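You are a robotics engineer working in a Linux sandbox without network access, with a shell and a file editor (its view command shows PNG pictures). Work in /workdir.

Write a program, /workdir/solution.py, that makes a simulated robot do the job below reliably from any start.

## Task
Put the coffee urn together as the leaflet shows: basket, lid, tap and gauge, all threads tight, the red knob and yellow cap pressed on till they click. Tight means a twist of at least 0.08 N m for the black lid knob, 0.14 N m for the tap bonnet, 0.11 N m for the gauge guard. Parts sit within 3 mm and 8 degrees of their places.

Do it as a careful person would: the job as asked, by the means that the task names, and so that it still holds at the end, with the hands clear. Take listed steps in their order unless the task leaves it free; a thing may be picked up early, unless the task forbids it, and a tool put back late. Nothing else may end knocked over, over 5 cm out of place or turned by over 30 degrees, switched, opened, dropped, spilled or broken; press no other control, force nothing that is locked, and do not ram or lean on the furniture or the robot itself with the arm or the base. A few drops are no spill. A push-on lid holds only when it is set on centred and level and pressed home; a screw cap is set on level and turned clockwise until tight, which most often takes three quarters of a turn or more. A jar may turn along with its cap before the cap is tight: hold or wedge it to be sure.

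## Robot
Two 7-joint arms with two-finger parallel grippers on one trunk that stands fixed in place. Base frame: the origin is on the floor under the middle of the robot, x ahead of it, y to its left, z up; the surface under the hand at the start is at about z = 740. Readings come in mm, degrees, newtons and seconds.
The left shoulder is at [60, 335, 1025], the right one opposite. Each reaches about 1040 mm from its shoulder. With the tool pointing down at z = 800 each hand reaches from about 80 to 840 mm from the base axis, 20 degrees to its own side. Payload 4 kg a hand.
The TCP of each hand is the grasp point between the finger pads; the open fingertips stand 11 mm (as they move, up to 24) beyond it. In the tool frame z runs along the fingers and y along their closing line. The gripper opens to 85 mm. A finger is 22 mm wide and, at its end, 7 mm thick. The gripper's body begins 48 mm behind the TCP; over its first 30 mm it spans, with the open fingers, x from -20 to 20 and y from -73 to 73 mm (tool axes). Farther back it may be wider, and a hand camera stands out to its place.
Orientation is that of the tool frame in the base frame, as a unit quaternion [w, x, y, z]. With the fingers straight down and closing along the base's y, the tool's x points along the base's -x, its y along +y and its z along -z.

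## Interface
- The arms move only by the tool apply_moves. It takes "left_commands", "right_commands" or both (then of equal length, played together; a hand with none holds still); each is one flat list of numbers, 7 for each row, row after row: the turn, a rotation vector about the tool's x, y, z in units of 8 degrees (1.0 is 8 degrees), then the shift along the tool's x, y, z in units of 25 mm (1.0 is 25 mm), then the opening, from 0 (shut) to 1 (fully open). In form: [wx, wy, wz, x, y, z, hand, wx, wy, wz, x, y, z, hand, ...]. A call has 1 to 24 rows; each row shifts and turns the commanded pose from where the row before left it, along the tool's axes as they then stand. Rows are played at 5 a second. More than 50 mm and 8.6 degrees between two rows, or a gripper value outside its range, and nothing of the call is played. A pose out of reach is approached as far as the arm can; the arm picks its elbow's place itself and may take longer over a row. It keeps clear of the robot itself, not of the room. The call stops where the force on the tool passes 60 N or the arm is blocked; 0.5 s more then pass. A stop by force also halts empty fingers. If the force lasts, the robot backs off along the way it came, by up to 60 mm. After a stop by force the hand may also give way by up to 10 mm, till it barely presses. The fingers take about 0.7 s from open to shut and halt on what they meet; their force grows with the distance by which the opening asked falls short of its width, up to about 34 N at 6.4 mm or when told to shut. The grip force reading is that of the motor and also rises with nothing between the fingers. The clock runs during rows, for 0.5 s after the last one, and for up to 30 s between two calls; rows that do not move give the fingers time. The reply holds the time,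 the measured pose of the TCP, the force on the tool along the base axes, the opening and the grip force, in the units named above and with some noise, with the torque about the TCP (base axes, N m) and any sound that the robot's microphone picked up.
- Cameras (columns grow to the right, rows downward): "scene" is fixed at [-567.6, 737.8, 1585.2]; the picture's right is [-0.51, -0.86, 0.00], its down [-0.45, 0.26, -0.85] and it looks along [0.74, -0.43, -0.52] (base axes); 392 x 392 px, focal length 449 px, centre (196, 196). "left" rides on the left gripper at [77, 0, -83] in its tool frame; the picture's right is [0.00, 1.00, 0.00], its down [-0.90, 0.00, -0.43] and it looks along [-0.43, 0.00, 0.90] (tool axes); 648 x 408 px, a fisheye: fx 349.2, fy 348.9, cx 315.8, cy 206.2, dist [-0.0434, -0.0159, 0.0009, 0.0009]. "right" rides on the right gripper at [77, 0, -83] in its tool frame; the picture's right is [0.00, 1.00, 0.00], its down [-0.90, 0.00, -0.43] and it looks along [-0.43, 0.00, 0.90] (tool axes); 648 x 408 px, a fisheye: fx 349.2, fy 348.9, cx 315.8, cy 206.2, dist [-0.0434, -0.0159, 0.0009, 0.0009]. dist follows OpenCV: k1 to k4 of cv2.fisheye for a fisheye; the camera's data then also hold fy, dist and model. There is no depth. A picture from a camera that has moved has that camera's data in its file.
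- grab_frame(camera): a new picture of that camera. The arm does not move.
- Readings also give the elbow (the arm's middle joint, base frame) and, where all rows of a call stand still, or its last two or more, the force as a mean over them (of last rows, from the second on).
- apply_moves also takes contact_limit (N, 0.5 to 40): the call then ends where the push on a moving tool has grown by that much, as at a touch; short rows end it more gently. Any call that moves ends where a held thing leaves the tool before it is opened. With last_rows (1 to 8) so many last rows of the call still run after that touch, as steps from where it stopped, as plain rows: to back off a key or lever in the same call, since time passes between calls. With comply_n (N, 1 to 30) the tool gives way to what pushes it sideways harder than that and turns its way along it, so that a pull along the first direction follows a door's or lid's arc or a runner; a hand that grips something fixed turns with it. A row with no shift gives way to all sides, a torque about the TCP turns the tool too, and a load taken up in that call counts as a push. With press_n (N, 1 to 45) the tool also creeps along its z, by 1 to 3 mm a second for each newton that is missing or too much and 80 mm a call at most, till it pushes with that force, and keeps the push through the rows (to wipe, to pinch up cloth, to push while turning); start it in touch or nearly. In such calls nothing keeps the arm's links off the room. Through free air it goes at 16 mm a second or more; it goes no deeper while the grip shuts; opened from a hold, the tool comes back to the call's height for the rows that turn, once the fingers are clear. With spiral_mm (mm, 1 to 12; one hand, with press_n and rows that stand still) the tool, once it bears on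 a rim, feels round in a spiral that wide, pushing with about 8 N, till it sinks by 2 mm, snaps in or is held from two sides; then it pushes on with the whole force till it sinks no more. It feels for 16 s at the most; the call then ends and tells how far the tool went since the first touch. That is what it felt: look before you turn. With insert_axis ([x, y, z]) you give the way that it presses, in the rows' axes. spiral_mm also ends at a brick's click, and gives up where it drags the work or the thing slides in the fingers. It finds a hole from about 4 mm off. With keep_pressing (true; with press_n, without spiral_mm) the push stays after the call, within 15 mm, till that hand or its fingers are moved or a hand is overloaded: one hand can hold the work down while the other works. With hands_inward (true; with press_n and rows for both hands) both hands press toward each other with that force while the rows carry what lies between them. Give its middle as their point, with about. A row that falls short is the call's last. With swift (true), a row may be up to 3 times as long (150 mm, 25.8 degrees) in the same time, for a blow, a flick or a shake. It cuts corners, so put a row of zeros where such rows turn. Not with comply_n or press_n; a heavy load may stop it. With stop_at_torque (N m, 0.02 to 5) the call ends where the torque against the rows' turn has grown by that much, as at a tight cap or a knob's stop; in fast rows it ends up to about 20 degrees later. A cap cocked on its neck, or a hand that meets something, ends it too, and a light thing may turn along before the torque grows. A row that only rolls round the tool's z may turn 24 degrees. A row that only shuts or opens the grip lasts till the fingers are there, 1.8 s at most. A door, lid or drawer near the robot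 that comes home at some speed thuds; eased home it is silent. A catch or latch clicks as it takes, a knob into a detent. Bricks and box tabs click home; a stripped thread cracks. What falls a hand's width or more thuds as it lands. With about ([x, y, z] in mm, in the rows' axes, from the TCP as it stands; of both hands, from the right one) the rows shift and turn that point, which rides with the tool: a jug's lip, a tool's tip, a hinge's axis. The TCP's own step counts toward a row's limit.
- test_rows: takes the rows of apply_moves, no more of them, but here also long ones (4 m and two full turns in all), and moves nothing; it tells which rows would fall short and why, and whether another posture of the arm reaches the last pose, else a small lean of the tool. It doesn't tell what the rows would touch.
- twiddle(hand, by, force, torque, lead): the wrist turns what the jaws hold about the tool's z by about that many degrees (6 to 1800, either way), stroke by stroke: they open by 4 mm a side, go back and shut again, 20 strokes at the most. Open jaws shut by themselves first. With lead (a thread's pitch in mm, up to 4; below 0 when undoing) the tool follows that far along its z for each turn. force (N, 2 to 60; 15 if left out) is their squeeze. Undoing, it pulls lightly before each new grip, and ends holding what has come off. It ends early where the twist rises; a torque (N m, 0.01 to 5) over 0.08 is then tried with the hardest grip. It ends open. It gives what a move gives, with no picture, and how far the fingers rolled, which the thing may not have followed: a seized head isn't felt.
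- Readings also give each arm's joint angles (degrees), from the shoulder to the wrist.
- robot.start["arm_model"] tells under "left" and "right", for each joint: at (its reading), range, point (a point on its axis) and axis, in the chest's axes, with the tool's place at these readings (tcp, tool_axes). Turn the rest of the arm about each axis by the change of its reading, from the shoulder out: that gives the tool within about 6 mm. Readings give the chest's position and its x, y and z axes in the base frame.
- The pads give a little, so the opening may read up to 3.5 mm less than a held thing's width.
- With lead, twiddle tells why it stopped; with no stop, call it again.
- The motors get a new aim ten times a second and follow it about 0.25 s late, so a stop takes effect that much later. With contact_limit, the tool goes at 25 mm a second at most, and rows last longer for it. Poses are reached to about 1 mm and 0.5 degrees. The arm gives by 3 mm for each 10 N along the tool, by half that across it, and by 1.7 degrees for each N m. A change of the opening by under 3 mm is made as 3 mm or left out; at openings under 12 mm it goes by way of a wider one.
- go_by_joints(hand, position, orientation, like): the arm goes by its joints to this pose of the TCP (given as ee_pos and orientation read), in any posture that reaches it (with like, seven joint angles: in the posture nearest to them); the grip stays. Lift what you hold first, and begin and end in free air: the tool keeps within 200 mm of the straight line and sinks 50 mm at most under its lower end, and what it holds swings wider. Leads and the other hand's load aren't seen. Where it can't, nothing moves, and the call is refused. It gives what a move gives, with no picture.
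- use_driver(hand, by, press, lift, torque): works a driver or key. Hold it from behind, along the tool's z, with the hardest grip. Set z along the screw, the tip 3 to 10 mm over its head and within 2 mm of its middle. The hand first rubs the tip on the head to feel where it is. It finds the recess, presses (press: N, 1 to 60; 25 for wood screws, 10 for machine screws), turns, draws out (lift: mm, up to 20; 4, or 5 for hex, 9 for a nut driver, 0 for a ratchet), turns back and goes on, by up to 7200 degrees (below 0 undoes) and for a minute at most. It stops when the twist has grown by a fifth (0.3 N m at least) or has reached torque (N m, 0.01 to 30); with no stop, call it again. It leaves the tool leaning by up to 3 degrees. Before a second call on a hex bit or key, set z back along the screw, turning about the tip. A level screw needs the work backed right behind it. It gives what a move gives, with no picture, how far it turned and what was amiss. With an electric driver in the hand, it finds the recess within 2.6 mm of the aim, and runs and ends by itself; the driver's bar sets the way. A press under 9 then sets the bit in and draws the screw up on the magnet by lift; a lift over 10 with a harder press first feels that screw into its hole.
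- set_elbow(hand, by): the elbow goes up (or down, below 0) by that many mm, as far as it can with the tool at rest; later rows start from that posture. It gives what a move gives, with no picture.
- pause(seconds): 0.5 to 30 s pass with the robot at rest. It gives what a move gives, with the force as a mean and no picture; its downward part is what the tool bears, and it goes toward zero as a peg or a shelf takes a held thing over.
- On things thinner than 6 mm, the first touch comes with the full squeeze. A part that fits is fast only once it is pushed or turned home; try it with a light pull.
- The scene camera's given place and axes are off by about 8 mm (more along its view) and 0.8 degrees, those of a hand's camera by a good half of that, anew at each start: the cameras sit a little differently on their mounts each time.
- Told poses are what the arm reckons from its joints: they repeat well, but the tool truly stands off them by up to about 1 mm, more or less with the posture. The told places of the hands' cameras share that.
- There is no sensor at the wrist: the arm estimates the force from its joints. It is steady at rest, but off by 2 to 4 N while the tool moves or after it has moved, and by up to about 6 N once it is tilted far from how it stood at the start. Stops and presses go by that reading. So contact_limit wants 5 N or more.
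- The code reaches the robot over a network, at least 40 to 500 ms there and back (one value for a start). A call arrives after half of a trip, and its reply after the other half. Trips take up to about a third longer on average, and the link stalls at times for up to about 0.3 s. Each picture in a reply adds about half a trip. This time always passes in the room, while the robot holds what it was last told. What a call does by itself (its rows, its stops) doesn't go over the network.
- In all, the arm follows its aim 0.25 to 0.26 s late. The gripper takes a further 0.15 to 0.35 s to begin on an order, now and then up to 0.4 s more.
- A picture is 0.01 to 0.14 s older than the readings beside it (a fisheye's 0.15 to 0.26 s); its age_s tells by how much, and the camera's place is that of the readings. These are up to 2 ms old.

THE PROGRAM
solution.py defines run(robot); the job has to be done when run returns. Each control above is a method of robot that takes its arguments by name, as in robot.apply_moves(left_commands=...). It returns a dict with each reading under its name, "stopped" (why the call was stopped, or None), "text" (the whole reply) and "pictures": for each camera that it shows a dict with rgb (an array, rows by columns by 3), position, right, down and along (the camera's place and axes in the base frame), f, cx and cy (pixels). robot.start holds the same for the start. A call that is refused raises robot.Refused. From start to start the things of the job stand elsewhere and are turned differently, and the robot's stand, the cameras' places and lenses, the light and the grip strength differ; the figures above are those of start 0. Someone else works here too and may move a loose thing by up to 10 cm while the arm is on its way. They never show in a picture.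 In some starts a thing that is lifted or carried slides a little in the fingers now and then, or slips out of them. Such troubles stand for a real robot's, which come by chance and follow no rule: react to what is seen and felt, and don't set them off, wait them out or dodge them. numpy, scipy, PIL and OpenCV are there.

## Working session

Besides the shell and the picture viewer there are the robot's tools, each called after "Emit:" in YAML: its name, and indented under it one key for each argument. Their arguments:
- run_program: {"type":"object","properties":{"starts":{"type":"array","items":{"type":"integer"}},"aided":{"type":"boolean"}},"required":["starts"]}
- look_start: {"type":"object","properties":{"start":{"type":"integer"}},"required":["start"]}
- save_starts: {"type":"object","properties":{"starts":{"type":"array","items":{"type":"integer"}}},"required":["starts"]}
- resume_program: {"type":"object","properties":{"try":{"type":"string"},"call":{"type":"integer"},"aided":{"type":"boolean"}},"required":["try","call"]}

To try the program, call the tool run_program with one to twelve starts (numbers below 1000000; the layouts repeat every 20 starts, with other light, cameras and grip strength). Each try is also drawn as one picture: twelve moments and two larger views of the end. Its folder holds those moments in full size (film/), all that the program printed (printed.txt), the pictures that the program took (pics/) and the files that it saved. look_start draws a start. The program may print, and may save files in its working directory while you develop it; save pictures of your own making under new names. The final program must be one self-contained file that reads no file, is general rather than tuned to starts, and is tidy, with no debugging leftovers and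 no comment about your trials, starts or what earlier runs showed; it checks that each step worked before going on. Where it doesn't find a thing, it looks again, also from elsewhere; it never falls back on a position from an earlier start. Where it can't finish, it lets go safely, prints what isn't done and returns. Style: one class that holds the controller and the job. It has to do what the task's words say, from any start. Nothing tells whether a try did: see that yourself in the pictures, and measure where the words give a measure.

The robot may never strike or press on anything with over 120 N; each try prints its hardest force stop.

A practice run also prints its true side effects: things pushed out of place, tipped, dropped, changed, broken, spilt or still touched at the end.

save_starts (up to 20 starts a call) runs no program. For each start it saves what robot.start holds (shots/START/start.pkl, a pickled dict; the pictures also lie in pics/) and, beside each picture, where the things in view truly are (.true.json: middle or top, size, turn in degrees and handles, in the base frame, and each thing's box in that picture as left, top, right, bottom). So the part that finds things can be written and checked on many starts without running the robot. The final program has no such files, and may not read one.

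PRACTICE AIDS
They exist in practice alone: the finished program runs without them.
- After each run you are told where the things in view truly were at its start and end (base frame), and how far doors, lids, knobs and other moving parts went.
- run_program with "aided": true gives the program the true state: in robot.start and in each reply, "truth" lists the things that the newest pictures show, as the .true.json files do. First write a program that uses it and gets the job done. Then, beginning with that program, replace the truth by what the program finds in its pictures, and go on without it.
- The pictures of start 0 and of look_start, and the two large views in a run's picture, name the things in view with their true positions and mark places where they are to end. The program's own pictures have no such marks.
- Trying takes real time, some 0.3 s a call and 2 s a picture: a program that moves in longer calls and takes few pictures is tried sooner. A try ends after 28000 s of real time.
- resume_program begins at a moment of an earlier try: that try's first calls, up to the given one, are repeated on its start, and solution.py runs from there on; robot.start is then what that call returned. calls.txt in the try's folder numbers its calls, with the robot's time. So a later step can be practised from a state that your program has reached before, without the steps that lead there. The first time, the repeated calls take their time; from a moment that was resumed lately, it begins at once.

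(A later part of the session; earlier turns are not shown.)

```bash
cd /workdir && cat src/p3_arm.py src/p4_find.py
```

```text
class UrnAssembly:
    """The controller and the job."""

    def __init__(self, robot):
        self.robot = robot
        self.state = dict(robot.start)
        self.opening = {hand: FULL_OPENING for hand in HANDS}
        self.mount = {hand: np.zeros(6) for hand in HANDS}
        self.aim = {hand: (self.place(hand), self.axes(hand)) for hand in HANDS}
        self.held = {hand: None for hand in HANDS}
        self.loose = {}
        self.guesses = {}
        self.maybe_toppled = set(OFTEN_LYING)
        self.fitted = []
        self.left_there = []
        self.screwed = 0.0
        self.sites = {}
        self.sites_in_doubt = False
        self.tap_side = 0.0
        self.sounds = ""
        self.misses = []
        self.outermost = {hand: 0.0 for hand in HANDS}

    # ---------------------------------------------------------------- arms

    def call(self, control, **arguments):
        reply = getattr(self.robot, control)(**arguments)
        self.state.update(reply)
        if reply.get("heard"):
            self.sounds += str(reply["heard"])
        return reply

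    def place(self, hand):
        return np.array(self.state[hand + "_ee_pos"], float)

    def axes(self, hand):
        w, x, y, z = self.state[hand + "_orientation"]
        return Rotation.from_quat([x, y, z, w]).as_matrix()

    def force(self, hand):
        return np.array(self.state[hand + "_force"], float)

    def width(self, hand):
        return float(self.state[hand + "_gripper_width"])

    @staticmethod
    def posture(hand, place, axes):
        """The arm at a pose with its elbow up: the shoulder-to-wrist span, the last two joints' angles, the elbow."""
        reach = place - WRIST * axes[:, 2] - SHOULDER[hand]
        span = np.linalg.norm(reach)
        along, d = reach / span, min(span, UPPER_ARM + FOREARM - 1)
        a = (d * d + UPPER_ARM ** 2 - FOREARM ** 2) / (2 * d)
        elbow = a * along + np.sqrt(max(UPPER_ARM ** 2 - a * a, 0.0)) * unit(UP - along[2] * along)
        forearm = unit(reach - elbow) @ axes
        return SimpleNamespace(span=span, bend=np.degrees(np.arccos(np.clip(forearm[2], -1, 1))),
                               roll=-SIDE[hand] * bearing(forearm), elbow=SHOULDER[hand] + elbow)

    def ease(self, hand, place, axes):
        """How far a pose is from the arm's limits; below zero it is not to be asked for."""
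        arm = self.posture(hand, place, axes)
        return min(726 - arm.span, arm.span - 275, 2 * (106 - arm.bend), 2 * (arm.bend - 15), 125 - abs(arm.roll))

    def raise_elbow(self, hand):
        """Brings the elbow back up if it has swung aside, where it could meet the room."""
        if self.posture(hand, self.place(hand), self.axes(hand)).elbow[2] - self.state[hand + "_elbow"][2] > 30:
            self.call("set_elbow", hand=hand, by=400)

    def line(self, hand, start, goal, step, turn=8.0):
        """Poses on the straight way to a goal, rolling round the side that the wrist allows."""
        ends = []
        for _, axes in (start, goal):
            lean = swing(-UP, axes[:, 2])
            ends.append((lean, bearing(turned(-lean) @ axes[:, 0])))
        (lean0, heading0), (lean1, heading1) = ends
        roll = wrap(heading1 - heading0)
        if abs(roll) > 20:
            now = self.posture(hand, *start).roll
            if np.linalg.norm(start[0] - self.place(hand)) < 2 or abs(now) > 150:
                now += 360 * round((self.state[hand + "_joint angles"][6] - now) / 360)
            allowed = -SIDE[hand] * (self.posture(hand, *goal).roll - now)
            roll += 360 * round((allowed - roll) / 360)
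        count = int(np.ceil(max(np.linalg.norm(goal[0] - start[0]) / step,
                                (abs(roll) + np.linalg.norm(lean1 - lean0)) / turn, 1)))
        return [(start[0] + t * (goal[0] - start[0]),
                 turned(lean0 + t * (lean1 - lean0)) @ facing(heading0 + t * roll))
                for t in np.arange(1, count + 1) / count]

    def follow(self, paths, wait=0, **options):
        """Plays lists of poses, one for each hand named; returns why it stopped, or None."""
        rows = {}
        for hand, poses in paths.items():
            place, axes = self.aim[hand]
            self.aim[hand] = poses[-1]
            rows[hand] = []
            for p, r in list(poses) + [poses[-1]] * wait:
                rows[hand].append(np.round([*rotvec_of(axes.T @ r) / 8, *(axes.T @ (p - place)) / 25,
                                            self.opening[hand] / FULL_OPENING], 7))
                place, axes = p, r
        for first in range(0, len(rows[hand]), 24):
            commands = {h + "_commands": np.ravel(r[first:first + 24]).tolist() for h, r in rows.items()}
            if self.call("apply_moves", **commands, **options)["stopped"]:
                for hand in paths:
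                    self.anchor(hand)
                return self.state["stopped"]
        return None

    def anchor(self, hand):
        """Takes the measured pose for the commanded one."""
        self.aim[hand] = self.place(hand), self.axes(hand)

    def move(self, hand, place=None, axes=None, opening=None, step=35.0, wait=0, **options):
        start = self.aim[hand]
        if opening is not None:
            self.opening[hand] = float(np.clip(opening, 0, FULL_OPENING))
        goal = start[0] if place is None else place, start[1] if axes is None else axes
        return self.follow({hand: self.line(hand, start, goal, step)}, wait, **options)

    def set_jaws(self, hand, opening):
        """Opens or shuts the fingers and waits till they are at rest."""
        self.move(hand, opening=opening, wait=1)
        for _ in range(6):
            before = self.width(hand)
            if not self.move(hand) and abs(self.width(hand) - before) < 0.9:
                break

    def holds(self, hand):
        return self.width(hand) > 2.5 and self.state[hand + "_finger_force"] > 1.5

    def home(self, hand):
        """Takes an arm, by its joints, to an elbow-up posture over its own side of the table."""
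        place, axes = vec(420, 290 * SIDE[hand], 1110), facing(-120 * SIDE[hand])
        x, y, z, w = Rotation.from_matrix(axes).as_quat()
        self.call("go_by_joints", hand=hand, position=place.tolist(), orientation=[w, x, y, z],
                  like=[5, 8, 0, 88, 0, 84, 112])
        self.anchor(hand)

    # ---------------------------------------------------------------- ways through the room

    def standing(self):
        """The urn's fixtures and the parts on them, with their feet."""
        steps = self.fitted + [step for step in self.left_there if not self.held[step.hand]]
        return [*self.sites.items(), *((step.part, at_height(self.sites[step.site], step.seat)) for step in steps)]

    def posts(self, but=None):
        """What is known to stand on the table, as upright cylinders: rows of x, y, top and radius."""
        things = [(part, *pose) for part, pose in self.loose.items() if part is not but]
        things += [(shape, foot, UP) for shape, foot in self.standing()]
        rows = [(0.0, 0.0, 0.0, 0.0)]
        if self.sites:
            rows += [(*(self.sites[URN] + 95 * toward(self.tap_side + turn))[:2], 935.0, 22.0) for turn in (-90, 90)]
        for part, foot, axis in things:
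            for middle, radius in part.slices(foot, axis):
                rows.append((*middle[:2], middle[2] + radius * np.hypot(*axis[:2]), radius))
        return np.array(rows)

    def place_urn(self, urn, tap_side):
        self.tap_side = wrap(tap_side)
        self.sites = {fixture: fixture_foot(fixture, urn, tap_side) for fixture in SITES}

    def bulk(self, hand, opening):
        """The hand and what it holds as balls in the tool's axes: rows of x, y, z and radius."""
        tip, gap = fingertip(opening), opening / 2
        half = [(6, gap + 3, tip - 5, 5), (-6, gap + 3, tip - 5, 5), (0, gap + 6, tip - 22, 11),
                (0, gap + 16, tip - 46, 16), (0, 50, -62, 19), (0, 22, -72, 26), (77, 10, -94, 25)]
        balls = half + [(x, -y, z, r) for x, y, z, r in half]
        balls += [(40, 0, -108, 26), (0, 0, -110, 42), (0, 0, -160, 45), (0, 0, -220, 55), (0, 0, -300, 85)]
        grip = self.held[hand]
        if grip:
            across = frame_about(grip.axis, vec(0, 1, 0))
            for middle, radius in grip.part.slices(grip.foot, grip.axis):
                balls += [(*p, 3) for p in middle + radius * circle(int(radius / 4) + 3) @ across.T]
        return np.array(balls, float)

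    @staticmethod
    def clearance(balls, posts, poses):
        points = np.concatenate([place + balls[:, :3] @ axes.T for place, axes in poses])
        aside = np.linalg.norm(points[:, None, :2] - posts[:, :2], axis=2) - posts[:, 3]
        above = points[:, 2:] - posts[:, 2]
        gaps = np.where((aside > 0) & (above > 0), np.hypot(aside, above), np.maximum(aside, above))
        return float((gaps.min(1) - np.tile(balls[:, 3], len(poses))).min())

    @staticmethod
    def within_reach(hand, place, axes):
        """The place, drawn toward the shoulder on its level as far as the arm's length asks."""
        wrist = place - WRIST * axes[:, 2] - SHOULDER[hand]
        room = np.sqrt(max(REACH ** 2 - wrist[2] ** 2, 0.0))
        return place - max(np.hypot(*wrist[:2]) - room, 0.0) * unit(at_height(wrist, 0))

    def ascent(self, hand, place, axes, height):
        """The poses by which the tool rises from a pose to a height: straight up, then inward if need be."""
        wrist = place - WRIST * axes[:, 2] - SHOULDER[hand]
        headroom = np.sqrt(max(REACH ** 2 - wrist[0] ** 2 - wrist[1] ** 2, 0.0)) - wrist[2]
        top = at_height(place, max(height, place[2]))
        over = place + UP * np.clip(headroom, 0, top[2] - place[2])
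        return [(place, axes), (over, axes), (self.within_reach(hand, top, axes), axes)]

    def travel(self, hand, place, axes, opening=None):
        """Goes up, across and down to a pose, and comes to rest there."""
        self.raise_elbow(hand)
        start = self.aim[hand]
        if opening is not None:
            self.opening[hand] = opening
        balls, posts = self.bulk(hand, max(self.opening[hand], self.width(hand))), self.posts()
        drop = max((balls[:, 3] - balls[:, :3] @ r[2]).max() for r in (start[1], axes))
        close = apart(start[0], place) < 130 and np.trace(start[1].T @ axes) > 2.9
        ways = []
        for lift in range(0, 200, 15):
            height = lift + (max(start[0][2], place[2]) if close else CRUISE + drop)
            rise, fall = self.ascent(hand, *start, height), self.ascent(hand, place, axes, height)[::-1]
            corners = rise[1:] + fall[:2]
            room = min(self.clearance(balls, posts, [a, *self.line(hand, a, b, 12.0)]) for a, b in zip(corners, corners[1:]))
            ways.append((room - lift / 50, rise, fall))
            if room > 22:
                break
        _, rise, fall = max(ways, key=lambda way: way[0])
        across = self.line(hand, rise[-1], fall[0], 35.0)
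        up, down = ([pose for a, b in zip(leg, leg[1:]) if np.linalg.norm(a[0] - b[0]) > 0.01
                     for pose in self.line(hand, a, b, 25.0)] for leg in (rise, fall))
        stop = self.follow({hand: up + across + down}, wait=1)
        if stop:
            raise Setback(f"the {hand} arm was stopped on its way ({stop})")
        if np.linalg.norm(self.place(hand) - place) > 1.3:
            self.anchor(hand)
            self.move(hand, place, axes, wait=1)

    def park(self, hand):
        self.travel(hand, vec(400, 400 * SIDE[hand], 1080), facing(0))

    # ---------------------------------------------------------------- looking

    def look(self, hand):
        picture = self.call("grab_frame", camera=hand)["pictures"][hand]
        return view_of(picture, self.place(hand), self.width(hand), self.mount[hand])

    def look_from(self, hand, eye, axes, opening=None):
        place = self.within_reach(hand, eye - axes @ CAMERA_PLACE, axes)
        self.travel(hand, place, axes, opening)
        return self.look(hand)

    def look_down_on(self, hand, point, height, aside=0.0):
        """A picture taken from above a point, or from so far to a side from which nothing hides it."""
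        ahead = self.azimuth(hand, point)
        pitch = np.interp(apart(point, SHOULDER[hand]), (300, 450, 750), (0, -12, -30))
        axes, balls, posts = facing(ahead, pitch), self.bulk(hand, FULL_OPENING), self.posts()
        screens = posts[(np.linalg.norm(posts[:, :2] - point[:2], axis=1) > posts[:, 3] + 5)]
        eye = at_height(point + (25 + pitch) * height / 150 * toward(ahead), TRAY + height)
        options = []
        for lift in range(0, 200, 20):
            for turn in (-90, 90, -135, 135):
                offset = aside * toward(ahead + SIDE[hand] * turn) + lift * UP
                place = self.within_reach(hand, eye + offset - axes @ CAMERA_PLACE, axes)
                if self.clearance(balls, posts, [(place, axes)]) > 15:
                    ray = np.linspace(point, place + axes @ CAMERA_PLACE, 30)
                    room = self.clearance(np.zeros((1, 4)), screens, [(p, axes) for p in ray[2:]])
                    options.append((max(20 - room, 0) + lift / 5 + abs(turn) / 20, place))
        if not options:
            raise Setback("there is no room for a look")
        self.travel(hand, min(options, key=lambda option: option[0])[1], axes)
        return self.look(hand)

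    def overview(self, hand, shift=0.0):
        """Pictures that together show a hand's side of the table."""
        stations = [(490, 220, 0), (560, 220, -15), (620, 220, -30), (620, 430, -30), (560, 430, -15), (490, 430, 0)]
        return [self.look_from(hand, vec(x + shift, SIDE[hand] * (y - shift), 1105), facing(0, pitch), FULL_OPENING)
                for x, y, pitch in stations]

    @staticmethod
    def azimuth(hand, place):
        return bearing(place - SHOULDER[hand])

    def calibrate(self, hand):
        """Finds how a camera truly sits on its hand, from pictures of a flat part."""
        mark = PARTS[hand][0]
        for shift in (0, 40, -30):
            found = [entry for view in self.overview(hand, shift)
                     for entry in search([view], mark, self.ground(hand, mark), False, 2)]
            foot = at_height(max(found, key=lambda entry: entry[0])[1], TRAY)
            ahead = self.azimuth(hand, foot)
            views = []
            for aside, z, turn in [(0, 955, -80), (0, 955, 0), (0, 955, 80), (0, 1070, 80), (0, 1070, 0),
                                   (0, 1070, -80), (-110, 995, 0), (60, 995, 0)]:
                axes = facing(ahead + turn)
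                place = at_height(foot + aside * SIDE[hand] * toward(ahead + 90), z)
                views.append(self.look_from(hand, place + axes @ CAMERA_PLACE, axes))
            mount, misfit = mount_from(views, mark, foot)
            if misfit < 0.4:
                self.mount[hand] = mount
                return
        raise Unfinished(f"the {hand} camera could not be set up on the {mark.name}")

    # ---------------------------------------------------------------- finding the loose parts

    def ground(self, hand, part):
        """Tells which places a part may be at: on the hand's side, and not where another thing is."""
        plan = np.zeros((1600, 900), np.uint8)
        plan[800 - 150:800 + 720, 150:870] = 1
        for x, y, top, radius in self.posts(but=part):
            if top < 925:
                cv2.circle(plan, (int(x), int(800 + SIDE[hand] * y)), int(radius + 3), 0, -1)
        return lambda places: at_pixels(plan, places[..., :2] * [1, SIDE[hand]] + [0, 800]) > 0

    def survey(self, hand, shift=0.0):
        """Notes where a hand's parts seem to be, with further guesses for each."""
        views = self.overview(hand, shift)
        parts = [part for part in PARTS[hand] if all(step.part is not part for step in self.fitted)]
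        for part in parts:
            self.loose.pop(part, None)
        for view in views:
            for shape, foot in self.standing():
                hide(view, shape, foot, UP)
        for part in parts:
            found = search(views, part, self.ground(hand, part), part in self.maybe_toppled, 4)
            self.guesses[part] = [pose for _, *pose in found[:4]]
            print('   survey', part.name, [round(f[0], 2) for f in found[:4]])  # DEV
            if found and found[0][0] > FAINT:
                score, *pose = found[0]
                self.loose[part] = pose
                self.outermost[hand] = max(self.outermost[hand], SIDE[hand] * middle_of(part, *pose)[1])
                for view in views if score > CLEAR else []:
                    hide(view, part, *pose)

    def find(self, hand, part):
        """Looks at a loose part from two places close above it; returns a view and the part's foot and axis."""
        height = max(255, part.height + 150)
        for shift, least in ((0, CLEAR), (40, CLEAR), (-30, (CLEAR + FAINT) / 2), (None, FAINT)):
            guesses = self.guesses[part]
            for _ in range(6):
                if not guesses:
                    break
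                middle = middle_of(part, *guesses.pop(0))
                views = [self.look_down_on(hand, middle, height, aside) for aside in (100, 0)]
                ground, around = self.ground(hand, part), near(middle, 140)
                found = search(views[1:], part, lambda places: ground(places) & around(places), part in self.maybe_toppled, 5)
                found = [confirm(views, part, *pose) for score, *pose in found[:3] if score > FAINT / 2]
                found = [(score - 0.06 * len(self.misses_at(pose[0])) - apart(middle_of(part, *pose), middle) / 2000, pose)
                         for score, *pose in found]
                score, pose = max(found, key=lambda entry: entry[0], default=(0, None))
                print('   confirm', [round(f[0], 2) for f in found])  # DEV
                if score > FAINT / 2 and apart(middle_of(part, *pose), middle) > 40:
                    guesses.insert(0 if score > FAINT else len(guesses), pose)
                elif score > least:
                    self.loose[part], self.guesses[part] = pose, [pose]
                    return views[1], *pose
            if shift is not None:
                self.maybe_toppled.add(part)
                self.survey(hand, shift)
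        raise Unfinished(f"the {part.name} is not to be found")

    def misses_at(self, foot):
        """The headings with which the present part was tried for in vain at a place."""
        return [heading for place, heading in self.misses if apart(place, foot) < 10]

    # ---------------------------------------------------------------- finding the urn

    def find_urn(self, hand):
        """Finds the urn's axis by its top, then its tap by a look at both sides between the handles."""
        top = LID if any(step.part is LID for step in self.fitted) else RIM
        guess = self.sites.get(URN, vec(600, 20, TABLE))
        for shift in (0, 0, 30, -30, 50, -50):
            view = self.look_from(hand, at_height(guess, 1250) + vec(-40, shift, 0), facing(0, -25), FULL_OPENING)
            score, urn = locate(view, top, at_height(guess, SEATS[top]), 220)
            print('   rim', urn, score)  # DEV
            if score < FAINT:
                guess = vec(600 + shift, 20, TABLE)
                continue
            centred, guess = apart(urn, guess) < 45, urn
            if not centred:
                continue
            across = self.tap_side + wrap(handle_side(view, urn) + 90 - self.tap_side, 180)
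            self.place_urn(urn, across)
            sides = []
            for side in (across, across + 180):
                view = self.look_down_on(hand, urn + (145 + shift / 3) * toward(side - 22), 385)
                sides.append(fixtures_in(view, urn, side))
                if sides[-1][0] > CLEAR:
                    break
            score, side = max(sides)
            print('   sides', across, sides)  # DEV
            if score > CLEAR or score > max(FAINT / 2, 2 * min(sides)[0]):
                self.place_urn(urn, side)
                return
        raise Unfinished("the urn is not to be found")
```

```bash
cd /workdir && sed -n 1,300p src/p5_job.py
```

```text
    # ---------------------------------------------------------------- setting up the urn

    def set_up_urn(self):
        """Turns and draws the urn to where both arms can work on it."""
        for _ in range(6):
            self.find_urn("right")
            goal = vec(WORK_DISTANCE, np.clip(self.sites[URN][1], -60, 110), TABLE)
            turn = wrap(WORK_SIDE - self.tap_side)
            if abs(turn) < 10 and apart(goal, self.sites[URN]) < 15:
                return
            try:
                self.shift_urn(goal, turn / np.ceil(abs(turn) / 92 + 1e-6))
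            except Setback:
                self.leave_rim()
        raise Unfinished("the urn could not be brought within reach")

    def shift_urn(self, goal, turn):
        """Lifts the urn a little by its rim, with both hands, and sets it down at the goal, turned."""
        def pose(hand, share, z):
            side = 90 + (share - 0.5) * turn
            axes = facing(side - 90, pitch)
            pinch = at_height(urn + share * (goal - urn) + 74 * SIDE[hand] * toward(side), z)
            return pinch - 13 * axes[:, 2], axes

        def both(stations, **options):
            stop = self.follow({hand: [pose(hand, *station) for station in stations] for hand in HANDS}, **options)
            if stop:
                raise Setback(stop)

        urn = self.sites[URN]
        for pitch in range(0, -40, -5):
            if min(self.ease(hand, *pose(hand, share, 985)) for hand in HANDS for share in (0, 1)) > 8:
                break
        for hand in ("right", "left"):
            place, axes = pose(hand, 0, 985)
            self.travel(hand, self.within_reach(hand, place + vec(0, 40 * SIDE[hand], 0), axes), axes, 28.0)
        both([(0, 985)], wait=2)
        both([(0, z) for z in (975, 965, 955, 945)], wait=1, contact_limit=12)
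        for hand in HANDS:
            self.opening[hand] = 0.0
        both([(0, 945)], wait=4)
        if not all(1 < self.width(hand) < 8 for hand in HANDS):
            raise Setback("the rim is not between the fingers")
        both([(0, z) for z in (949, 953, 957, 961)], wait=1)
        both([(share, 961) for share in np.linspace(0, 1, 23)[1:]], wait=2)
        both([(1, z) for z in (957, 953, 950, 947, 945)], wait=2)
        self.place_urn(goal, self.tap_side + turn)
        self.leave_rim()

    def leave_rim(self):
        paths = {}
        for hand in HANDS:
            self.opening[hand] = 28.0
            place, axes = self.aim[hand]
            paths[hand] = [(place, axes)] * 4 + [(place + vec(0, y * SIDE[hand], z), axes)
                                                 for y, z in ((0, 20), (0, 42), (40, 45))]
        self.follow(paths)
        self.park("left")

    # ---------------------------------------------------------------- taking a part

    def discomfort(self, hand, balls, posts, poses):
        """Zero for poses well within the arm's range and clear of things; above 30 they are ruled out."""
        ease = min(self.ease(hand, *pose) for pose in poses)
        outmost = max((SIDE[hand] * (place[1] + balls[:, :3] @ axes[1]) + balls[:, 3]).max() for place, axes in poses)
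        room = min(self.clearance(balls, posts, poses), self.outermost[hand] + 125 - outmost)
        return max(30 - ease, 0) * (0.4 if ease > 0 else 3) + max(20 - room, 0) * (1 if room > 0 else 2)

    @staticmethod
    def grip_pose(step, foot, axis, heading, pitch):
        """The tool's pose for gripping a part with that heading and pitch."""
        part, axes, tip = step.part, facing(heading, pitch), fingertip(step.width)
        sine, cosine = abs(np.sin(np.radians(pitch))), np.cos(np.radians(pitch))
        if abs(axis[2]) > 0.9:
            low, tips = min(foot[2], foot[2] + axis[2] * part.height), step.tips if axis[2] > 0 else 0
            tips = max(tips, 2 + 11 * sine, part.height - 25 if axis[2] < 0 else 0)
            return at_height(foot, low + tips + 4 * cosine) + (4 - tip) * axes[:, 2], axes
        middle = middle_of(part, foot, axis)
        lowest = middle[2] - part.lying()[1] + 1.5 + 11 * sine
        if pitch != TIPPING:
            return middle + (min((middle[2] - lowest) / cosine, 12) - tip) * axes[:, 2], axes
        pinch = foot + axis * (max(0.68 * part.height, min(14, part.height - 1)) - 11 * cosine)
        return at_height(pinch, max(lowest, pinch[2] - 4)) - tip * axes[:, 2], axes

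    def best_grip(self, step, view, foot, axis, pitch, headings):
        """The least awkward of some grips, as (discomfort, heading)."""
        hand, opening = step.hand, step.width + 16
        balls, posts = self.bulk(hand, opening), self.posts(but=step.part)
        pads = np.array([(x, side * (step.width / 2 + y), fingertip(opening))
                         for x in (-9, 0, 9) for y in (6, 11, 16) for side in (-1, 1)])
        grips = []
        for heading in headings:
            place, axes = self.grip_pose(step, foot, axis, heading, pitch)
            cost = self.discomfort(hand, balls, posts, [(place, axes), (place + 45 * UP, axes)])
            cost += abs(wrap(heading)) / 30 + 15 * sum(abs(wrap(heading - bad, 180)) < 35 for bad in self.misses_at(foot))
            if (place + pads @ axes.T)[:, 2].min() < TRAY + 15:
                cost += 25 * roughness(view, place + pads @ axes.T).mean()
            grips.append((cost, heading))
        return min(grips)

    def take(self, step):
        """Gets a part into the hand, upright and held as its step needs it."""
        hand, part = step.hand, step.part
        for _ in range(5):
            view, foot, axis = self.find(hand, part)
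            lengthwise = bearing(-axis)
            if axis[2] > 0.9:
                ways = [(foot, axis, pitch, ALL_ROUND) for pitch in (step.pitch, -15, -30, -45)]
            elif axis[2] < -0.9:
                ways = [(foot, axis, TIPPING, ALL_ROUND)]
            else:
                ways = [(foot, axis, TIPPING, [lengthwise])]
                ways += [(foot + axis * part.height, -axis, TIPPING, [lengthwise + 180])] * part.reversible
                ways += [(foot, axis, pitch, [lengthwise, lengthwise + 180]) for pitch in (0, -20, 20)]
            grips = [(*self.best_grip(step, view, *way), *way[:3]) for way in ways]
            print('   grips', [round(g[0]) for g in grips])  # DEV
            _, heading, foot, axis, pitch = min(grips, key=lambda grip: max(grip[0], 30))
            self.misses.append((foot, heading))
            self.grasp(step, foot, axis, heading, pitch)
            self.misses.clear()
            if axis[2] > 0.9 and pitch == step.pitch:
                return
            if pitch == TIPPING:
                pitch = pitch + 90 if axis[2] < -0.9 else self.upright_pitch(hand)
            self.set_down(step, pitch)
        raise Setback(f"the {part.name} could not be set upright")

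    def upright_pitch(self, hand):
        """The tool's pitch at which the held part is upright."""
        x, _, z = self.held[hand].axis
        return float(np.degrees(np.arctan2(-x, -z)))

    def grasp(self, step, foot, axis, heading, pitch):
        hand, part = step.hand, step.part
        place, axes = self.grip_pose(step, foot, axis, heading, pitch)
        self.travel(hand, self.ascent(hand, place, axes, place[2] + 45)[1][0], axes, step.width + 16)
        view = self.look(hand)
        seen = refine([view], part, foot, axis, freedom_of(axis), (4.0, 2.0, 0.7))
        print('   hover', part.name, seen[0], agreement(view, part, *seen, cue=cue_for(axis))[0], seen[0] - foot, heading, pitch)  # DEV
        if agreement(view, part, *seen, cue=cue_for(axis))[0] < 0.15 or apart(seen[0], foot) > (6 if axis[2] > 0.9 else 9):
            raise Setback(f"the {part.name} is no longer where it was seen")
        foot, axis = seen
        self.maybe_toppled.add(part)
        place, axes = self.grip_pose(step, foot, axis, heading, pitch)
        self.move(hand, at_height(place, self.aim[hand][0][2] - 10), axes)
        self.move(hand, place, axes, step=6, wait=1, contact_limit=9)
        st(self, hand, '   down %s' % (self.place(hand) - place))  # DEV
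        if self.place(hand)[2] > place[2] + 3:
            raise Setback(f"something is in the fingers' way at the {part.name}")
        place, axes = self.place(hand), self.axes(hand)
        self.set_jaws(hand, step.width - step.squeeze)
        width, spare = self.width(hand), 2.5 if axis[2] > 0.9 else 2 * part.radius
        st(self, hand, '   shut')  # DEV
        if not (self.holds(hand) and step.width - 3 - spare < width < step.width + spare):
            raise Setback(f"the {part.name} is not between the fingers")
        offset = (foot - place) @ axes
        self.held[hand] = SimpleNamespace(part=part, foot=offset * [1, 0, 1], axis=unit(axis @ axes * [1, 0, 1]),
                                          width=width)
        self.loose.pop(part, None)
        self.move(hand, self.ascent(hand, *self.aim[hand], place[2] + 24)[1][0], step=8)
        st(self, hand, '   lifted')  # DEV
        if self.state["stopped"] or not self.holds(hand):
            raise Setback(f"the {part.name} did not come up")

    def set_down(self, step, pitch):
        """Puts the held part on a bare spot within easy reach, with the tool at that pitch."""
        hand, part, grip = step.hand, step.part, self.held[step.hand]
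        view = self.look_from(hand, vec(600, SIDE[hand] * (self.outermost[hand] - 170), 1150), facing(0, -12))
        self.check_grip(step, view)
        balls, posts = self.bulk(hand, step.width + 16), self.posts()
        cuts = part.slices(np.zeros(3), UP)
        options = []
        for spot in on_level(view, np.mgrid[100:560:22, 20:260:22].reshape(2, -1).T, TRAY):
            for heading in ALL_ROUND[::2]:
                axes = facing(heading, pitch)
                axis = axes @ grip.axis
                low = min(axis[2] * middle[2] - radius * np.hypot(*axis[:2]) for middle, radius in cuts)
                foot = at_height(spot - axis * part.height / 2, TRAY - low)
                place = foot - axes @ grip.foot
                cost = self.discomfort(hand, balls, posts, [(place, axes), (place + 60 * UP, axes)])
                if cost > 40:
                    continue
                footprint = np.concatenate([circle(14) * (radius + margin) + at_height(foot + axis * middle[2], TRAY)
                                            for middle, radius in cuts for margin in (-radius / 2, 4, 12, 20)])
                cost += 400 * roughness(view, footprint).mean()
                cost += 20 * (1 - sample(colour_map(view, "green"), project(view, footprint)).mean())
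                then = (bearing(-axis), TIPPING) if axis[2] < 0.9 else (0, step.pitch)
                cost += self.discomfort(hand, balls[:19], posts, [self.grip_pose(step, foot, axis, *then)])
                options.append((cost, foot, axis, place, axes))
        if not options:
            raise Unfinished(f"there is no room to put the {part.name} down")
        cost, foot, axis, place, axes = min(options, key=lambda option: option[0])
        print('   set down', cost, foot, axis, bearing(axes[:, 0]), pitch)  # DEV
        self.travel(hand, self.ascent(hand, place, axes, place[2] + 20 + part.height / 8)[1][0], axes)
        self.move(hand, place - 12 * UP, axes, step=2.5, contact_limit=6)
        self.let_go(step, 45)
        self.loose[part], self.guesses[part] = (foot, axis), [(foot, axis)]

    def let_go(self, step, back):
        """Opens the fingers and draws them back along their length."""
        hand = step.hand
        place, axes = self.aim[hand]
        self.held[hand] = None
        self.set_jaws(hand, max(self.width(hand), step.width) + 14)
        self.move(hand, self.within_reach(hand, place - back * axes[:, 2], axes), step=15, wait=1)

    # ---------------------------------------------------------------- fitting a part

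    def heading_at(self, step):
        if step.site is URN:
            return self.azimuth(step.hand, self.sites[URN])
        return self.tap_side + SITES[step.site][1]

    def entry_height(self, step):
        """The top of all that stands where a part is to go."""
        shapes = [step.site, *(other.part for other in self.fitted if other.site is step.site)]
        return max(SEATS[shape] + shape.height for shape in shapes)

    def sight_guide(self, step, view):
        """Where a view shows that which a part goes into or over, or None if it is not near its known place."""
        site, guide = self.sites[step.site], step.guide
        score, foot = locate(view, guide, at_height(site, SEATS[guide]), 9)
        print('   aim', step.part.name, guide.name, round(score, 2), foot, foot - site)  # DEV
        return at_height(foot, site[2]) if score > (FAINT if apart(foot, site) < 3 else CLEAR) else None

    def measure_rim(self, step):
        """Measures the urn's rim before the lid is fetched, which will hide most of it."""
        self.travel(step.hand, at_height(self.sites[URN], 1030), facing(self.heading_at(step)), FULL_OPENING)
        foot = self.sight_guide(step, self.look(step.hand))
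        if foot is None:
            self.sites_in_doubt = True
            raise Setback("the urn is not where it was")
        self.sites[URN] = foot

    def take_aim(self, step):
        """Holds the part over its place and measures that; returns where its foot is to be let go."""
        hand, part, grip = step.hand, step.part, self.held[step.hand]
        for gap in (55, 80):
            site, axes = self.sites[step.site], facing(self.heading_at(step), self.upright_pitch(hand))
            depth = grip.foot[2] - CAMERA_PLACE[2]
            back = max(CAMERA_PLACE[0] + 12 - (CAMERA_PLACE[0] - part.radius) * (depth + gap) / depth, 0)
            place = at_height(site - back * axes[:, 0], self.entry_height(step) + gap) - axes @ grip.foot
            self.travel(hand, self.within_reach(hand, place, axes), axes)
            view = self.look(hand)
            self.check_grip(step, view)
            foot = self.sight_guide(step, view)
            if foot is not None:
                if step.guide is step.site or apart(foot, site) > 3.5:
                    self.sites[step.site] = foot
                return at_height(self.sites[URN] if part is LID else foot, step.release)
        self.sites_in_doubt = True
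        raise Setback(f"the {step.guide.name} is not where it was")

    def check_hold(self, step):
        if not self.holds(step.hand) or abs(self.width(step.hand) - self.held[step.hand].width) > 3:
            raise Setback(f"the {step.part.name} has left its place in the fingers")

    def check_grip(self, step, view):
        """Notes how far the held part has slid or turned between the fingers, and leaves it out of the view."""
        def fit(slide, tilt):
            turn = turned([0, tilt, 0])
            foot, axis = pad + turn @ (grip.foot - pad - slide * grip.axis), turn @ grip.axis
            return agreement(view, part, view.place + view.axes @ foot, view.axes @ axis, 1.2)[0], foot, axis

        self.check_hold(step)
        part, grip = step.part, self.held[step.hand]
        pad = UP * (fingertip(grip.width) - 5)
        tilts = range(-12, 13, 2) if part.height > 40 else [0]
        kept = max(fit(slide, 0)[0] for slide in (-1, 0, 1))
        score, foot, axis = max((fit(slide, tilt) for tilt in tilts for slide in np.arange(part.height - step.tips)),
                                key=lambda entry: entry[0])
        print('   grip', step.part.name, round(kept, 2), round(score, 2), foot - grip.foot, swing(grip.axis, axis)[1])  # DEV
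        if score > max(1.8 * kept, 0.27):
            print('   ADOPTED')  # DEV
            grip.foot, grip.axis = foot, axis
        hide(view, part, view.place + view.axes @ grip.foot, view.axes @ grip.axis)

    def insert(self, step):
        """Lowers the held part into its place, feeling for the way where it meets a rim; returns that place."""
        hand, grip = step.hand, self.held[step.hand]
        for spread in (1.0, 2.0):
            end = self.take_aim(step)
            entry, axes = at_height(end, self.entry_height(step)), facing(self.heading_at(step), self.upright_pitch(hand))
            offset = axes @ grip.foot
            self.move(hand, entry + 25 * UP - offset, axes)
            self.move(hand, entry + 8 * UP - offset, step=9, wait=1)
            offset = at_height(self.foot_held(hand) - self.aim[hand][0], offset[2])
            shifts = spread * (1 + step.part.radius / 100) * circle(int(2 + 2 * spread))
            for count, shift in enumerate([0 * UP, 0 * UP, *shifts]):
                if count:
                    self.move(hand, at_height(end + shift, self.foot_held(hand)[2] + 3) - offset, axes, wait=1)
                self.move(hand, end + shift - offset - (0 if step.part is WIDE_SPRING else 3) * UP, step=4,
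                          contact_limit=9 if count else 6)
                st(self, hand, '   lower %s %s' % (step.part.name, self.foot_held(hand) - end))  # DEV
                self.check_hold(step)
                if self.foot_held(hand)[2] < end[2] + (step.slack if count else 2.2):
                    return end
            self.move(hand, entry + 20 * UP - offset, axes, step=10)
        self.set_down(step, self.upright_pitch(hand))
```

```bash
cd /workdir && sed -n 301,560p src/p5_job.py; cat dev/job.py dev/hook.py
```

```text
        raise Setback(f"the {step.part.name} does not go into its place")

    def foot_held(self, hand):
        return self.place(hand) + self.axes(hand) @ self.held[hand].foot

    def stay(self, hand, rows, **options):
        """Plays rows that stand still, for the presses that a call makes by itself."""
        self.follow({hand: [self.aim[hand]] * rows}, **options)
        self.anchor(hand)

    def clicked(self):
        return "snap" in self.sounds or "click" in self.sounds

    def press(self, hand, forces):
        """Presses down harder and harder till there is a click."""
        for force in forces:
            if not self.clicked():
                self.stay(hand, 5, press_n=force)
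                st(self, hand, '   press %d' % force)  # DEV

    def poise(self, hand, point, heading):
        """Brings the shut fingertips to just above a point."""
        self.travel(hand, point + (fingertip(0) + 25) * UP, facing(heading))
        self.set_jaws(hand, 0)
        self.move(hand, point + (fingertip(0) + 6) * UP, step=7, wait=1)

    def press_home(self, step, end):
        """Presses a part on: gently in the fingers, then from above while the left hand holds the urn down."""
        if self.held["right"]:
            self.press("right", (12, 19))
            self.let_go(step, 45)
        if self.clicked():
            return
        outward = self.heading_at(step)
        self.poise("right", end + step.part.height * UP, outward)
        self.poise("left", at_height(self.sites[URN] - 58 * toward(outward), SEATS[LID] + 16), outward + 90)
        self.stay("left", 6, press_n=16, keep_pressing=True)
        st(self, 'left', '   steady')  # DEV
        self.press("right", (25, 31, 38, 45, 45))
        st(self, 'left', '   steady')  # DEV
        for hand in ("right", "left"):
            self.anchor(hand)
            self.move(hand, self.place(hand) + 35 * UP, step=12, wait=1)
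        self.park("left")
        self.set_jaws("right", step.width + 14)
        if not self.clicked():
            raise Unfinished(f"the {step.part.name} does not click")

    def roll(self, hand, angle, rate):
        """Poses that roll the tool about its own axis; above zero that is clockwise, seen from above."""
        place, axes = self.aim[hand]
        return [(place, axes @ turned([0, 0, a])) for a in np.linspace(0, angle, int(abs(angle) / rate) + 2)[1:]]

    def regrip(self, step, place, heading, turn):
        """Opens the fingers, rolls back by about a turn to a heading, and shuts them again at a place."""
        hand = step.hand
        self.anchor(hand)
        self.opening[hand] = step.width + 11
        back = turn + wrap(heading - bearing(self.axes(hand)[:, 0]) - turn)
        self.follow({hand: [self.aim[hand]] * 2 + self.roll(hand, -back, 23)})
        self.anchor(hand)
        self.move(hand, place, facing(heading), step=4)
        self.move(hand, opening=0, wait=1)
        if abs(self.width(hand) - step.width) > 3:
            self.set_jaws(hand, 0)
        if abs(self.width(hand) - step.width) > 3:
            raise Setback(f"the {step.part.name} is not on its thread")

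    def tighten(self, step, end):
        """Screws a part down, stroke by stroke, till it resists three times running with a twist well above
        the one asked. The twist is read too roughly for one such stop to be trusted."""
        def grip_place():
            sunk = (step.release - step.seat) * min(self.screwed / THREAD_TURN, 1)
            return end + UP * (step.tips + fingertip(step.width) - sunk)

        hand, part = step.hand, step.part
        middle, sweep = (self.heading_at(step), 44) if step.site is TAP else (self.azimuth(hand, end), 110)
        if not self.held[hand]:
            self.travel(hand, grip_place() + 45 * UP, facing(self.heading_at(step)), step.width + 14)
            self.move(hand, grip_place(), step=6, wait=1, contact_limit=9)
        self.held[hand] = None
        stops, stroke = 0, sweep
        while stops < 3:
            if self.screwed > 2.2 * THREAD_TURN:
                raise Unfinished(f"the {part.name} does not come tight")
            self.regrip(step, grip_place(), middle + sweep, stroke)
            left = THREAD_TURN - 40 - self.screwed
            if left > 15:
                stop = self.follow({hand: self.roll(hand, min(2 * sweep, left), 15)}, press_n=7, stop_at_torque=0.4)
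            else:
                stop = self.follow({hand: self.roll(hand, 88, 4)}, press_n=11 if part is KNOB or left < -150 else 7,
                                   stop_at_torque=step.twist)
            stroke = (middle + sweep - bearing(self.axes(hand)[:, 0]) + 10) % 360 - 10
            self.screwed += stroke
            st(self, hand, '   turn %d' % self.screwed)  # DEV
            stops = stops + 1 if stop and stroke < 30 else 0
        self.anchor(hand)
        self.let_go(step, 60)
        if self.screwed < THREAD_TURN - 60:
            raise Unfinished(f"the {part.name} binds on its thread")

    def find_seated(self, step, expected):
        """Where a part stands in its place, as the point at which it is let go; None if it is not seen there.
        A part that is expected there needs to show less well."""
        hand, part, site = step.hand, step.part, self.sites[step.site]
        for turn in (0, 20):
            if part in (CUP, SEAL):
                view = self.look_down_on(hand, at_height(site, step.seat), 280 + turn)
            else:
                if turn or not expected:
                    height = max(step.release + step.tips + 84, self.entry_height(step) + 50)
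                    self.travel(hand, at_height(site, height), facing(self.heading_at(step) + turn), step.width + 14)
                view = self.look(hand)
            if part in TOP_COILS:
                _, foot = locate(view, step.guide, at_height(site, SEATS[step.guide]), 9)
                score = max(agreement(view, TOP_COILS[part], at_height(foot + vec(x, y, 0), step.seat), UP)[0]
                            for x in np.arange(-1.6, 1.7, 0.4) for y in np.arange(-1.6, 1.7, 0.4))
            else:
                heights = np.linspace(step.seat, step.release, 3) if step.twist or step.clicks else [step.seat]
                score, foot = max((locate(view, part, at_height(site, z), 9) for z in heights), key=lambda entry: entry[0])
            print('   seat', step.part.name, round(score, 2), step.shows, foot - site, expected)  # DEV
            if score > step.shows * (0.6 if expected else 1.0):
                return at_height(foot, step.release)
        return None

    def recover(self, step):
        """Sorts a hand out after a setback: it keeps a part that it holds well, and else ends empty and clear."""
        hand, grip = step.hand, self.held[step.hand]
        for each in HANDS:
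            self.anchor(each)
        if grip:
            self.set_jaws(hand, self.opening[hand])
        if grip and self.holds(hand):
            shifted, grip.width = abs(self.width(hand) - grip.width) > 3, self.width(hand)
            if shifted:
                self.set_down(step, self.upright_pitch(hand))
            return
        if grip:
            self.guesses[step.part].insert(0, (at_height(self.place(hand), TRAY), UP))
        self.let_go(step, 45)

    def find_urn_again(self, busy):
        """Looks for the urn with the other hand, which is empty."""
        self.travel(busy, *self.ascent(busy, *self.aim[busy], 1060)[-1])
        self.park(busy)
        self.find_urn(OTHER[busy])
        self.park(OTHER[busy])
        self.sites_in_doubt = False

    def try_to_fit(self, step, again):
        hand, part = step.hand, step.part
        if again:
            self.recover(step)
            self.park(OTHER[hand])
        if self.sites_in_doubt:
            self.find_urn_again(hand)
        end = self.find_seated(step, False) if self.left_there and not self.held[hand] else None
        if end is None:
            if not self.held[hand]:
                self.left_there = []
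                if part is LID:
                    self.measure_rim(step)
                self.take(step)
            self.left_there, self.sounds, self.screwed = [step], "", 0.0
            end = self.insert(step)
        if step.clicks:
            self.press_home(step, end)
        elif step.twist:
            self.tighten(step, end)
        elif self.held[hand]:
            self.let_go(step, max(60, self.entry_height(step) + 25 - step.release - step.tips))
        if self.find_seated(step, True) is None:
            self.sites_in_doubt = True
            raise Setback(f"the {part.name} is not seen in its place")

    def fit(self, step):
        self.misses.clear()
        for attempt in range(8):
            try:
                self.try_to_fit(step, attempt > 0)
            except Setback as setback:
                print(f"{step.part.name}: {setback}; trying again")
            else:
                self.fitted, self.left_there = self.fitted + [step], []
                return
        raise Unfinished(f"the {step.part.name} could not be fitted")

    # ---------------------------------------------------------------- the job

    def persist(self, action, *arguments):
        """Carries out a move or a look with empty hands, backing off and starting over where it is stopped."""
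        for _ in range(3):
            try:
                return action(*arguments)
            except Setback as setback:
                print(f"{setback}; trying again")
                self.back_off()
        raise Unfinished("the arms have no room to move")

    def back_off(self):
        for hand in HANDS:
            self.anchor(hand)
            self.move(hand, *self.ascent(hand, *self.aim[hand], self.place(hand)[2] + 50)[-1], step=15, wait=1)

    def prepare(self):
        for hand in HANDS:
            self.home(hand)
        for hand in HANDS:
            self.persist(self.calibrate, hand)
            self.persist(self.park, hand)
        self.persist(self.set_up_urn)
        self.persist(self.survey, "right")
        self.persist(self.park, "right")
        self.persist(self.survey, "left")

    def assemble(self):
        busy = STEPS[max(len(self.fitted) - 1, 0)].hand
        for step in STEPS[len(self.fitted):]:
            if step.hand != busy:
                self.persist(self.park, busy)
                busy = step.hand
            self.fit(step)
        self.persist(self.park, busy)

    def give_up(self, reason):
        """Puts down what is held, takes the hands away and tells what is left to do."""
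        left = STEPS[len(self.fitted):]
        print(f"Stopped: {reason}. Not fitted: {', '.join(step.part.name for step in left) or 'nothing'}.")
        for step in left[:1]:
            try:
                self.recover(step)
                if self.held[step.hand]:
                    self.set_down(step, self.upright_pitch(step.hand))
            except (Setback, Unfinished, self.robot.Refused) as trouble:
                print(f"The {step.part.name} could not be put down: {trouble}.")
        for hand in HANDS:
            try:
                self.anchor(hand)
                self.park(hand)
            except (Setback, self.robot.Refused) as trouble:
                print(f"The {hand} arm stays where it is: {trouble}.")

    def run(self):
        try:
            self.prepare()
            self.assemble()
        except (Unfinished, self.robot.Refused) as reason:
            self.give_up(reason)
        else:
            print("The urn is put together.")


def run(robot):
    UrnAssembly(robot).run()
BY={s.name:s for s in [*SITES,*PARTS['left'],*PARTS['right']]}
def ckpt(j):
    L=lambda a:np.asarray(a).tolist()
    json.dump(dict(call=DEV.calls,n=DEV.n,mount={h:L(m) for h,m in j.mount.items()},opening=j.opening,aim={h:[L(x) for x in a] for h,a in j.aim.items()},
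      loose={p.name:[L(x) for x in v] for p,v in j.loose.items()},guesses={p.name:[[L(x) for x in g] for g in v] for p,v in j.guesses.items()},
      fitted=len(j.fitted),sites={p.name:L(v) for p,v in j.sites.items()},tap=j.tap_side,out=j.outermost),open('ck_%02d.ck'%len(j.fitted),'w'))
def restore(j,c):
    A=np.array; DEV.calls=c['call']; DEV.n=c['n']; j.mount={h:A(m) for h,m in c['mount'].items()}; j.opening=c['opening']; j.aim={h:tuple(A(x) for x in a) for h,a in c['aim'].items()}
    j.loose={BY[p]:[A(x) for x in v] for p,v in c['loose'].items()}; j.guesses={BY[p]:[[A(x) for x in g] for g in v] for p,v in c['guesses'].items()}
    j.fitted=STEPS[:c['fitted']]; j.place_urn(A(c.get('urn',[0,0,0])),c['tap']); j.sites.update({BY[p]:A(v) for p,v in c.get('sites',{}).items()}); j.outermost=c['out']
def wrapm(name,pre=None,post=None):
    f=getattr(UrnAssembly,name)
    def g(self,*a,**k):
        if pre: pre(self,*a,**k)
        r=f(self,*a,**k)
        if post: post(self,r,*a,**k)
        return r
    setattr(UrnAssembly,name,g)
def tag(t): DEV.tag=t
def tstr(n):
    t=K.get(n); return '%s tilt %s z%s'%(t['centre'],t['tilt'],t['foot_top_z']) if t else '-'
def post_survey(j,r,hand,*a):
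    for p in PARTS[hand]:
        if p.name in K and all(s.part is not p for s in j.fitted):
            d=[round(apart(middle_of(p,*g),K[p.name]['centre'])) for g in j.guesses[p]]
            if not d or d[0]>4: 
                print('   SURVEY MISS',p.name,d)
                if CHEAT: g=[vec(*K[p.name]['centre'])-UP*p.height/2*1,UP]; j.guesses[p].insert(0,g); j.loose.pop(p,None); j.outermost[hand]=max(SIDE[hand]*K[q.name]['centre'][1] for q in PARTS[hand] if q.name in K)
SEEN={}; CHEAT=False; STOP_AT=None
def post_look(j,v,hand):
    g=j.held[hand]
    for t in j.state.get('truth') or []:
        n=t['name']
        if g and n==g.part.name:
            d=(vec(*t['centre'])-v.place)@v.axes-(g.foot+g.axis*g.part.height/2)
            if np.linalg.norm(d)>1.6 or t['tilt']>1: print('   TRUE INHAND',n,d,'tilt',t['tilt'],'t',j.state['t'])
            SEEN.pop(n,None); continue
        if n in SEEN and np.linalg.norm(vec(*t['centre'])-SEEN[n])>4: print('   TRUE MOVED',n,SEEN[n],'->',tstr(n),'t',j.state['t'])
        SEEN[n]=vec(*t['centre'])
wrapm('look',post=post_look)
wrapm('overview',lambda j,h,*a:tag('over_'+h),lambda j,r,h,*a:tag('cal_'+h))
wrapm('survey',post=post_survey)
wrapm('find_urn',lambda j,*a:tag('urn'),lambda j,r,*a:print('   true urn',K.get('coffee urn body') and (vec(*K['coffee urn body']['centre'])-35*toward(K['coffee urn body']['yaw']-90),K['coffee urn body']['yaw']-90)))
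wrapm('find',lambda j,h,p,*a:tag('find_'+p.name),lambda j,r,h,p,*a:print('   found %.2f'%support([r[0]],p,*r[1:]),middle_of(p,*r[1:]),r[2],'true',tstr(p.name)))
wrapm('grasp',lambda j,s,*a:tag('hover_'+s.part.name),lambda j,r,s,*a:print('   held',j.held[s.hand].foot,j.held[s.hand].width))
wrapm('set_down',lambda j,s,*a:tag('spot_'+s.part.name))
wrapm('measure_rim',lambda j,s:tag('rim'))
wrapm('take_aim',lambda j,s:tag('aim_'+s.part.name),lambda j,r,s:print('   true guide',tstr(s.guide.name),'inhand',tstr(s.part.name)))
wrapm('find_seated',lambda j,s,*a:tag('seat_'+s.part.name),lambda j,r,s,*a:print('   SEATED' if r is not None else '   NOT SEATED',s.part.name,tstr(s.part.name),'want',s.seat))
wrapm('fit',lambda j,s:(ckpt(j),print('== %s t=%.0f call %d'%(s.part.name,j.state['t'],DEV.calls))))
def run(robot):
    j=UrnAssembly(robot)
    for t in robot.start.get('truth') or []: K[t['name']]=t
    try:
        if RESUME: restore(j,RESUME)
        else: j.prepare()
        if STOP_AT: del STEPS[STOP_AT:]
        j.assemble()
    except Unfinished as e: print('UNFINISHED',e); j.give_up(e)
    print('END t',j.state['t'],'fitted',len(j.fitted)); print('\n'*2500)

import json,time
np.set_printoptions(precision=2,suppress=True,linewidth=170)
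def st(j,h,tag=''):
    l=j.state; R=j.axes(h)
    print(tag,'t=%.1f'%l['t'],h[0],j.place(h),'hd %.1f'%bearing(R[:,0]),'lean',swing(-UP,R[:,2])[:2],'F',j.force(h),'Tz',l[h+'_torque'][2],'w',l[h+'_gripper_width'],l[h+'_finger_force'],(l.get('stopped') or '')[:110],(j.last or {}).get('heard') or '')
def jt(j,h): print('   joints',j.state[h+'_joint angles'],'elbow',j.state[h+'_elbow'],j.posture(h,j.place(h),j.axes(h)))
K={}; DEV=SimpleNamespace(n=0,calls=0,tag='v')
def truth(j,n):
    for t in j.state.get('truth') or []:
        if t['name']==n: return t
_call=UrnAssembly.call
def _c(self,control,**a):
    r=_call(self,control,**a); DEV.calls+=1
    for t in r.get('truth') or []: K[t['name']]=t
    if control!='grab_frame': self.last=r
    else:
        h=a['camera']; p=r['pictures'][h]; DEV.n+=1; name='%03d_%s'%(DEV.n,DEV.tag.replace(' ','_'))
        cv2.imwrite(name+'.png',p['rgb'][:,:,::-1])
        json.dump({**{k:(v.tolist() if hasattr(v,'tolist') else v) for k,v in p.items() if k!='rgb'},'P':self.place(h).tolist(),'w':self.width(h),'hand':h,'fix':self.mount[h].tolist(),'truth':r.get('truth'),'call':DEV.calls,'t':self.state['t']},open(name+'.json','w'))
    if control=='set_elbow': print('      ELBOW raised',a['hand'],r['t'])
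    if r.get('stopped') and not any(k in a for k in('contact_limit','stop_at_torque')): print('      STOP',r['stopped'],r['t'],'w',r['left_gripper_width'],r['right_gripper_width'])
    if r.get('heard'): print('      HEARD',r['heard'],'t',r['t'])
    return r
UrnAssembly.call=_c; UrnAssembly.last=None
def tpose(t):
    y,k=np.radians(t['yaw']),np.radians(t['tilt'])
    return vec(*t['centre']),t['yaw'],t['tilt']
def swivel(j,h):
    al=unit(j.place(h)-WRIST*j.axes(h)[:,2]-SHOULDER[h]); up=unit(UP-al[2]*al); e=vec(*j.state[h+'_elbow'])-SHOULDER[h]
    return np.degrees(np.arctan2(SIDE[h]*e@np.cross(up,al),e@up))
```

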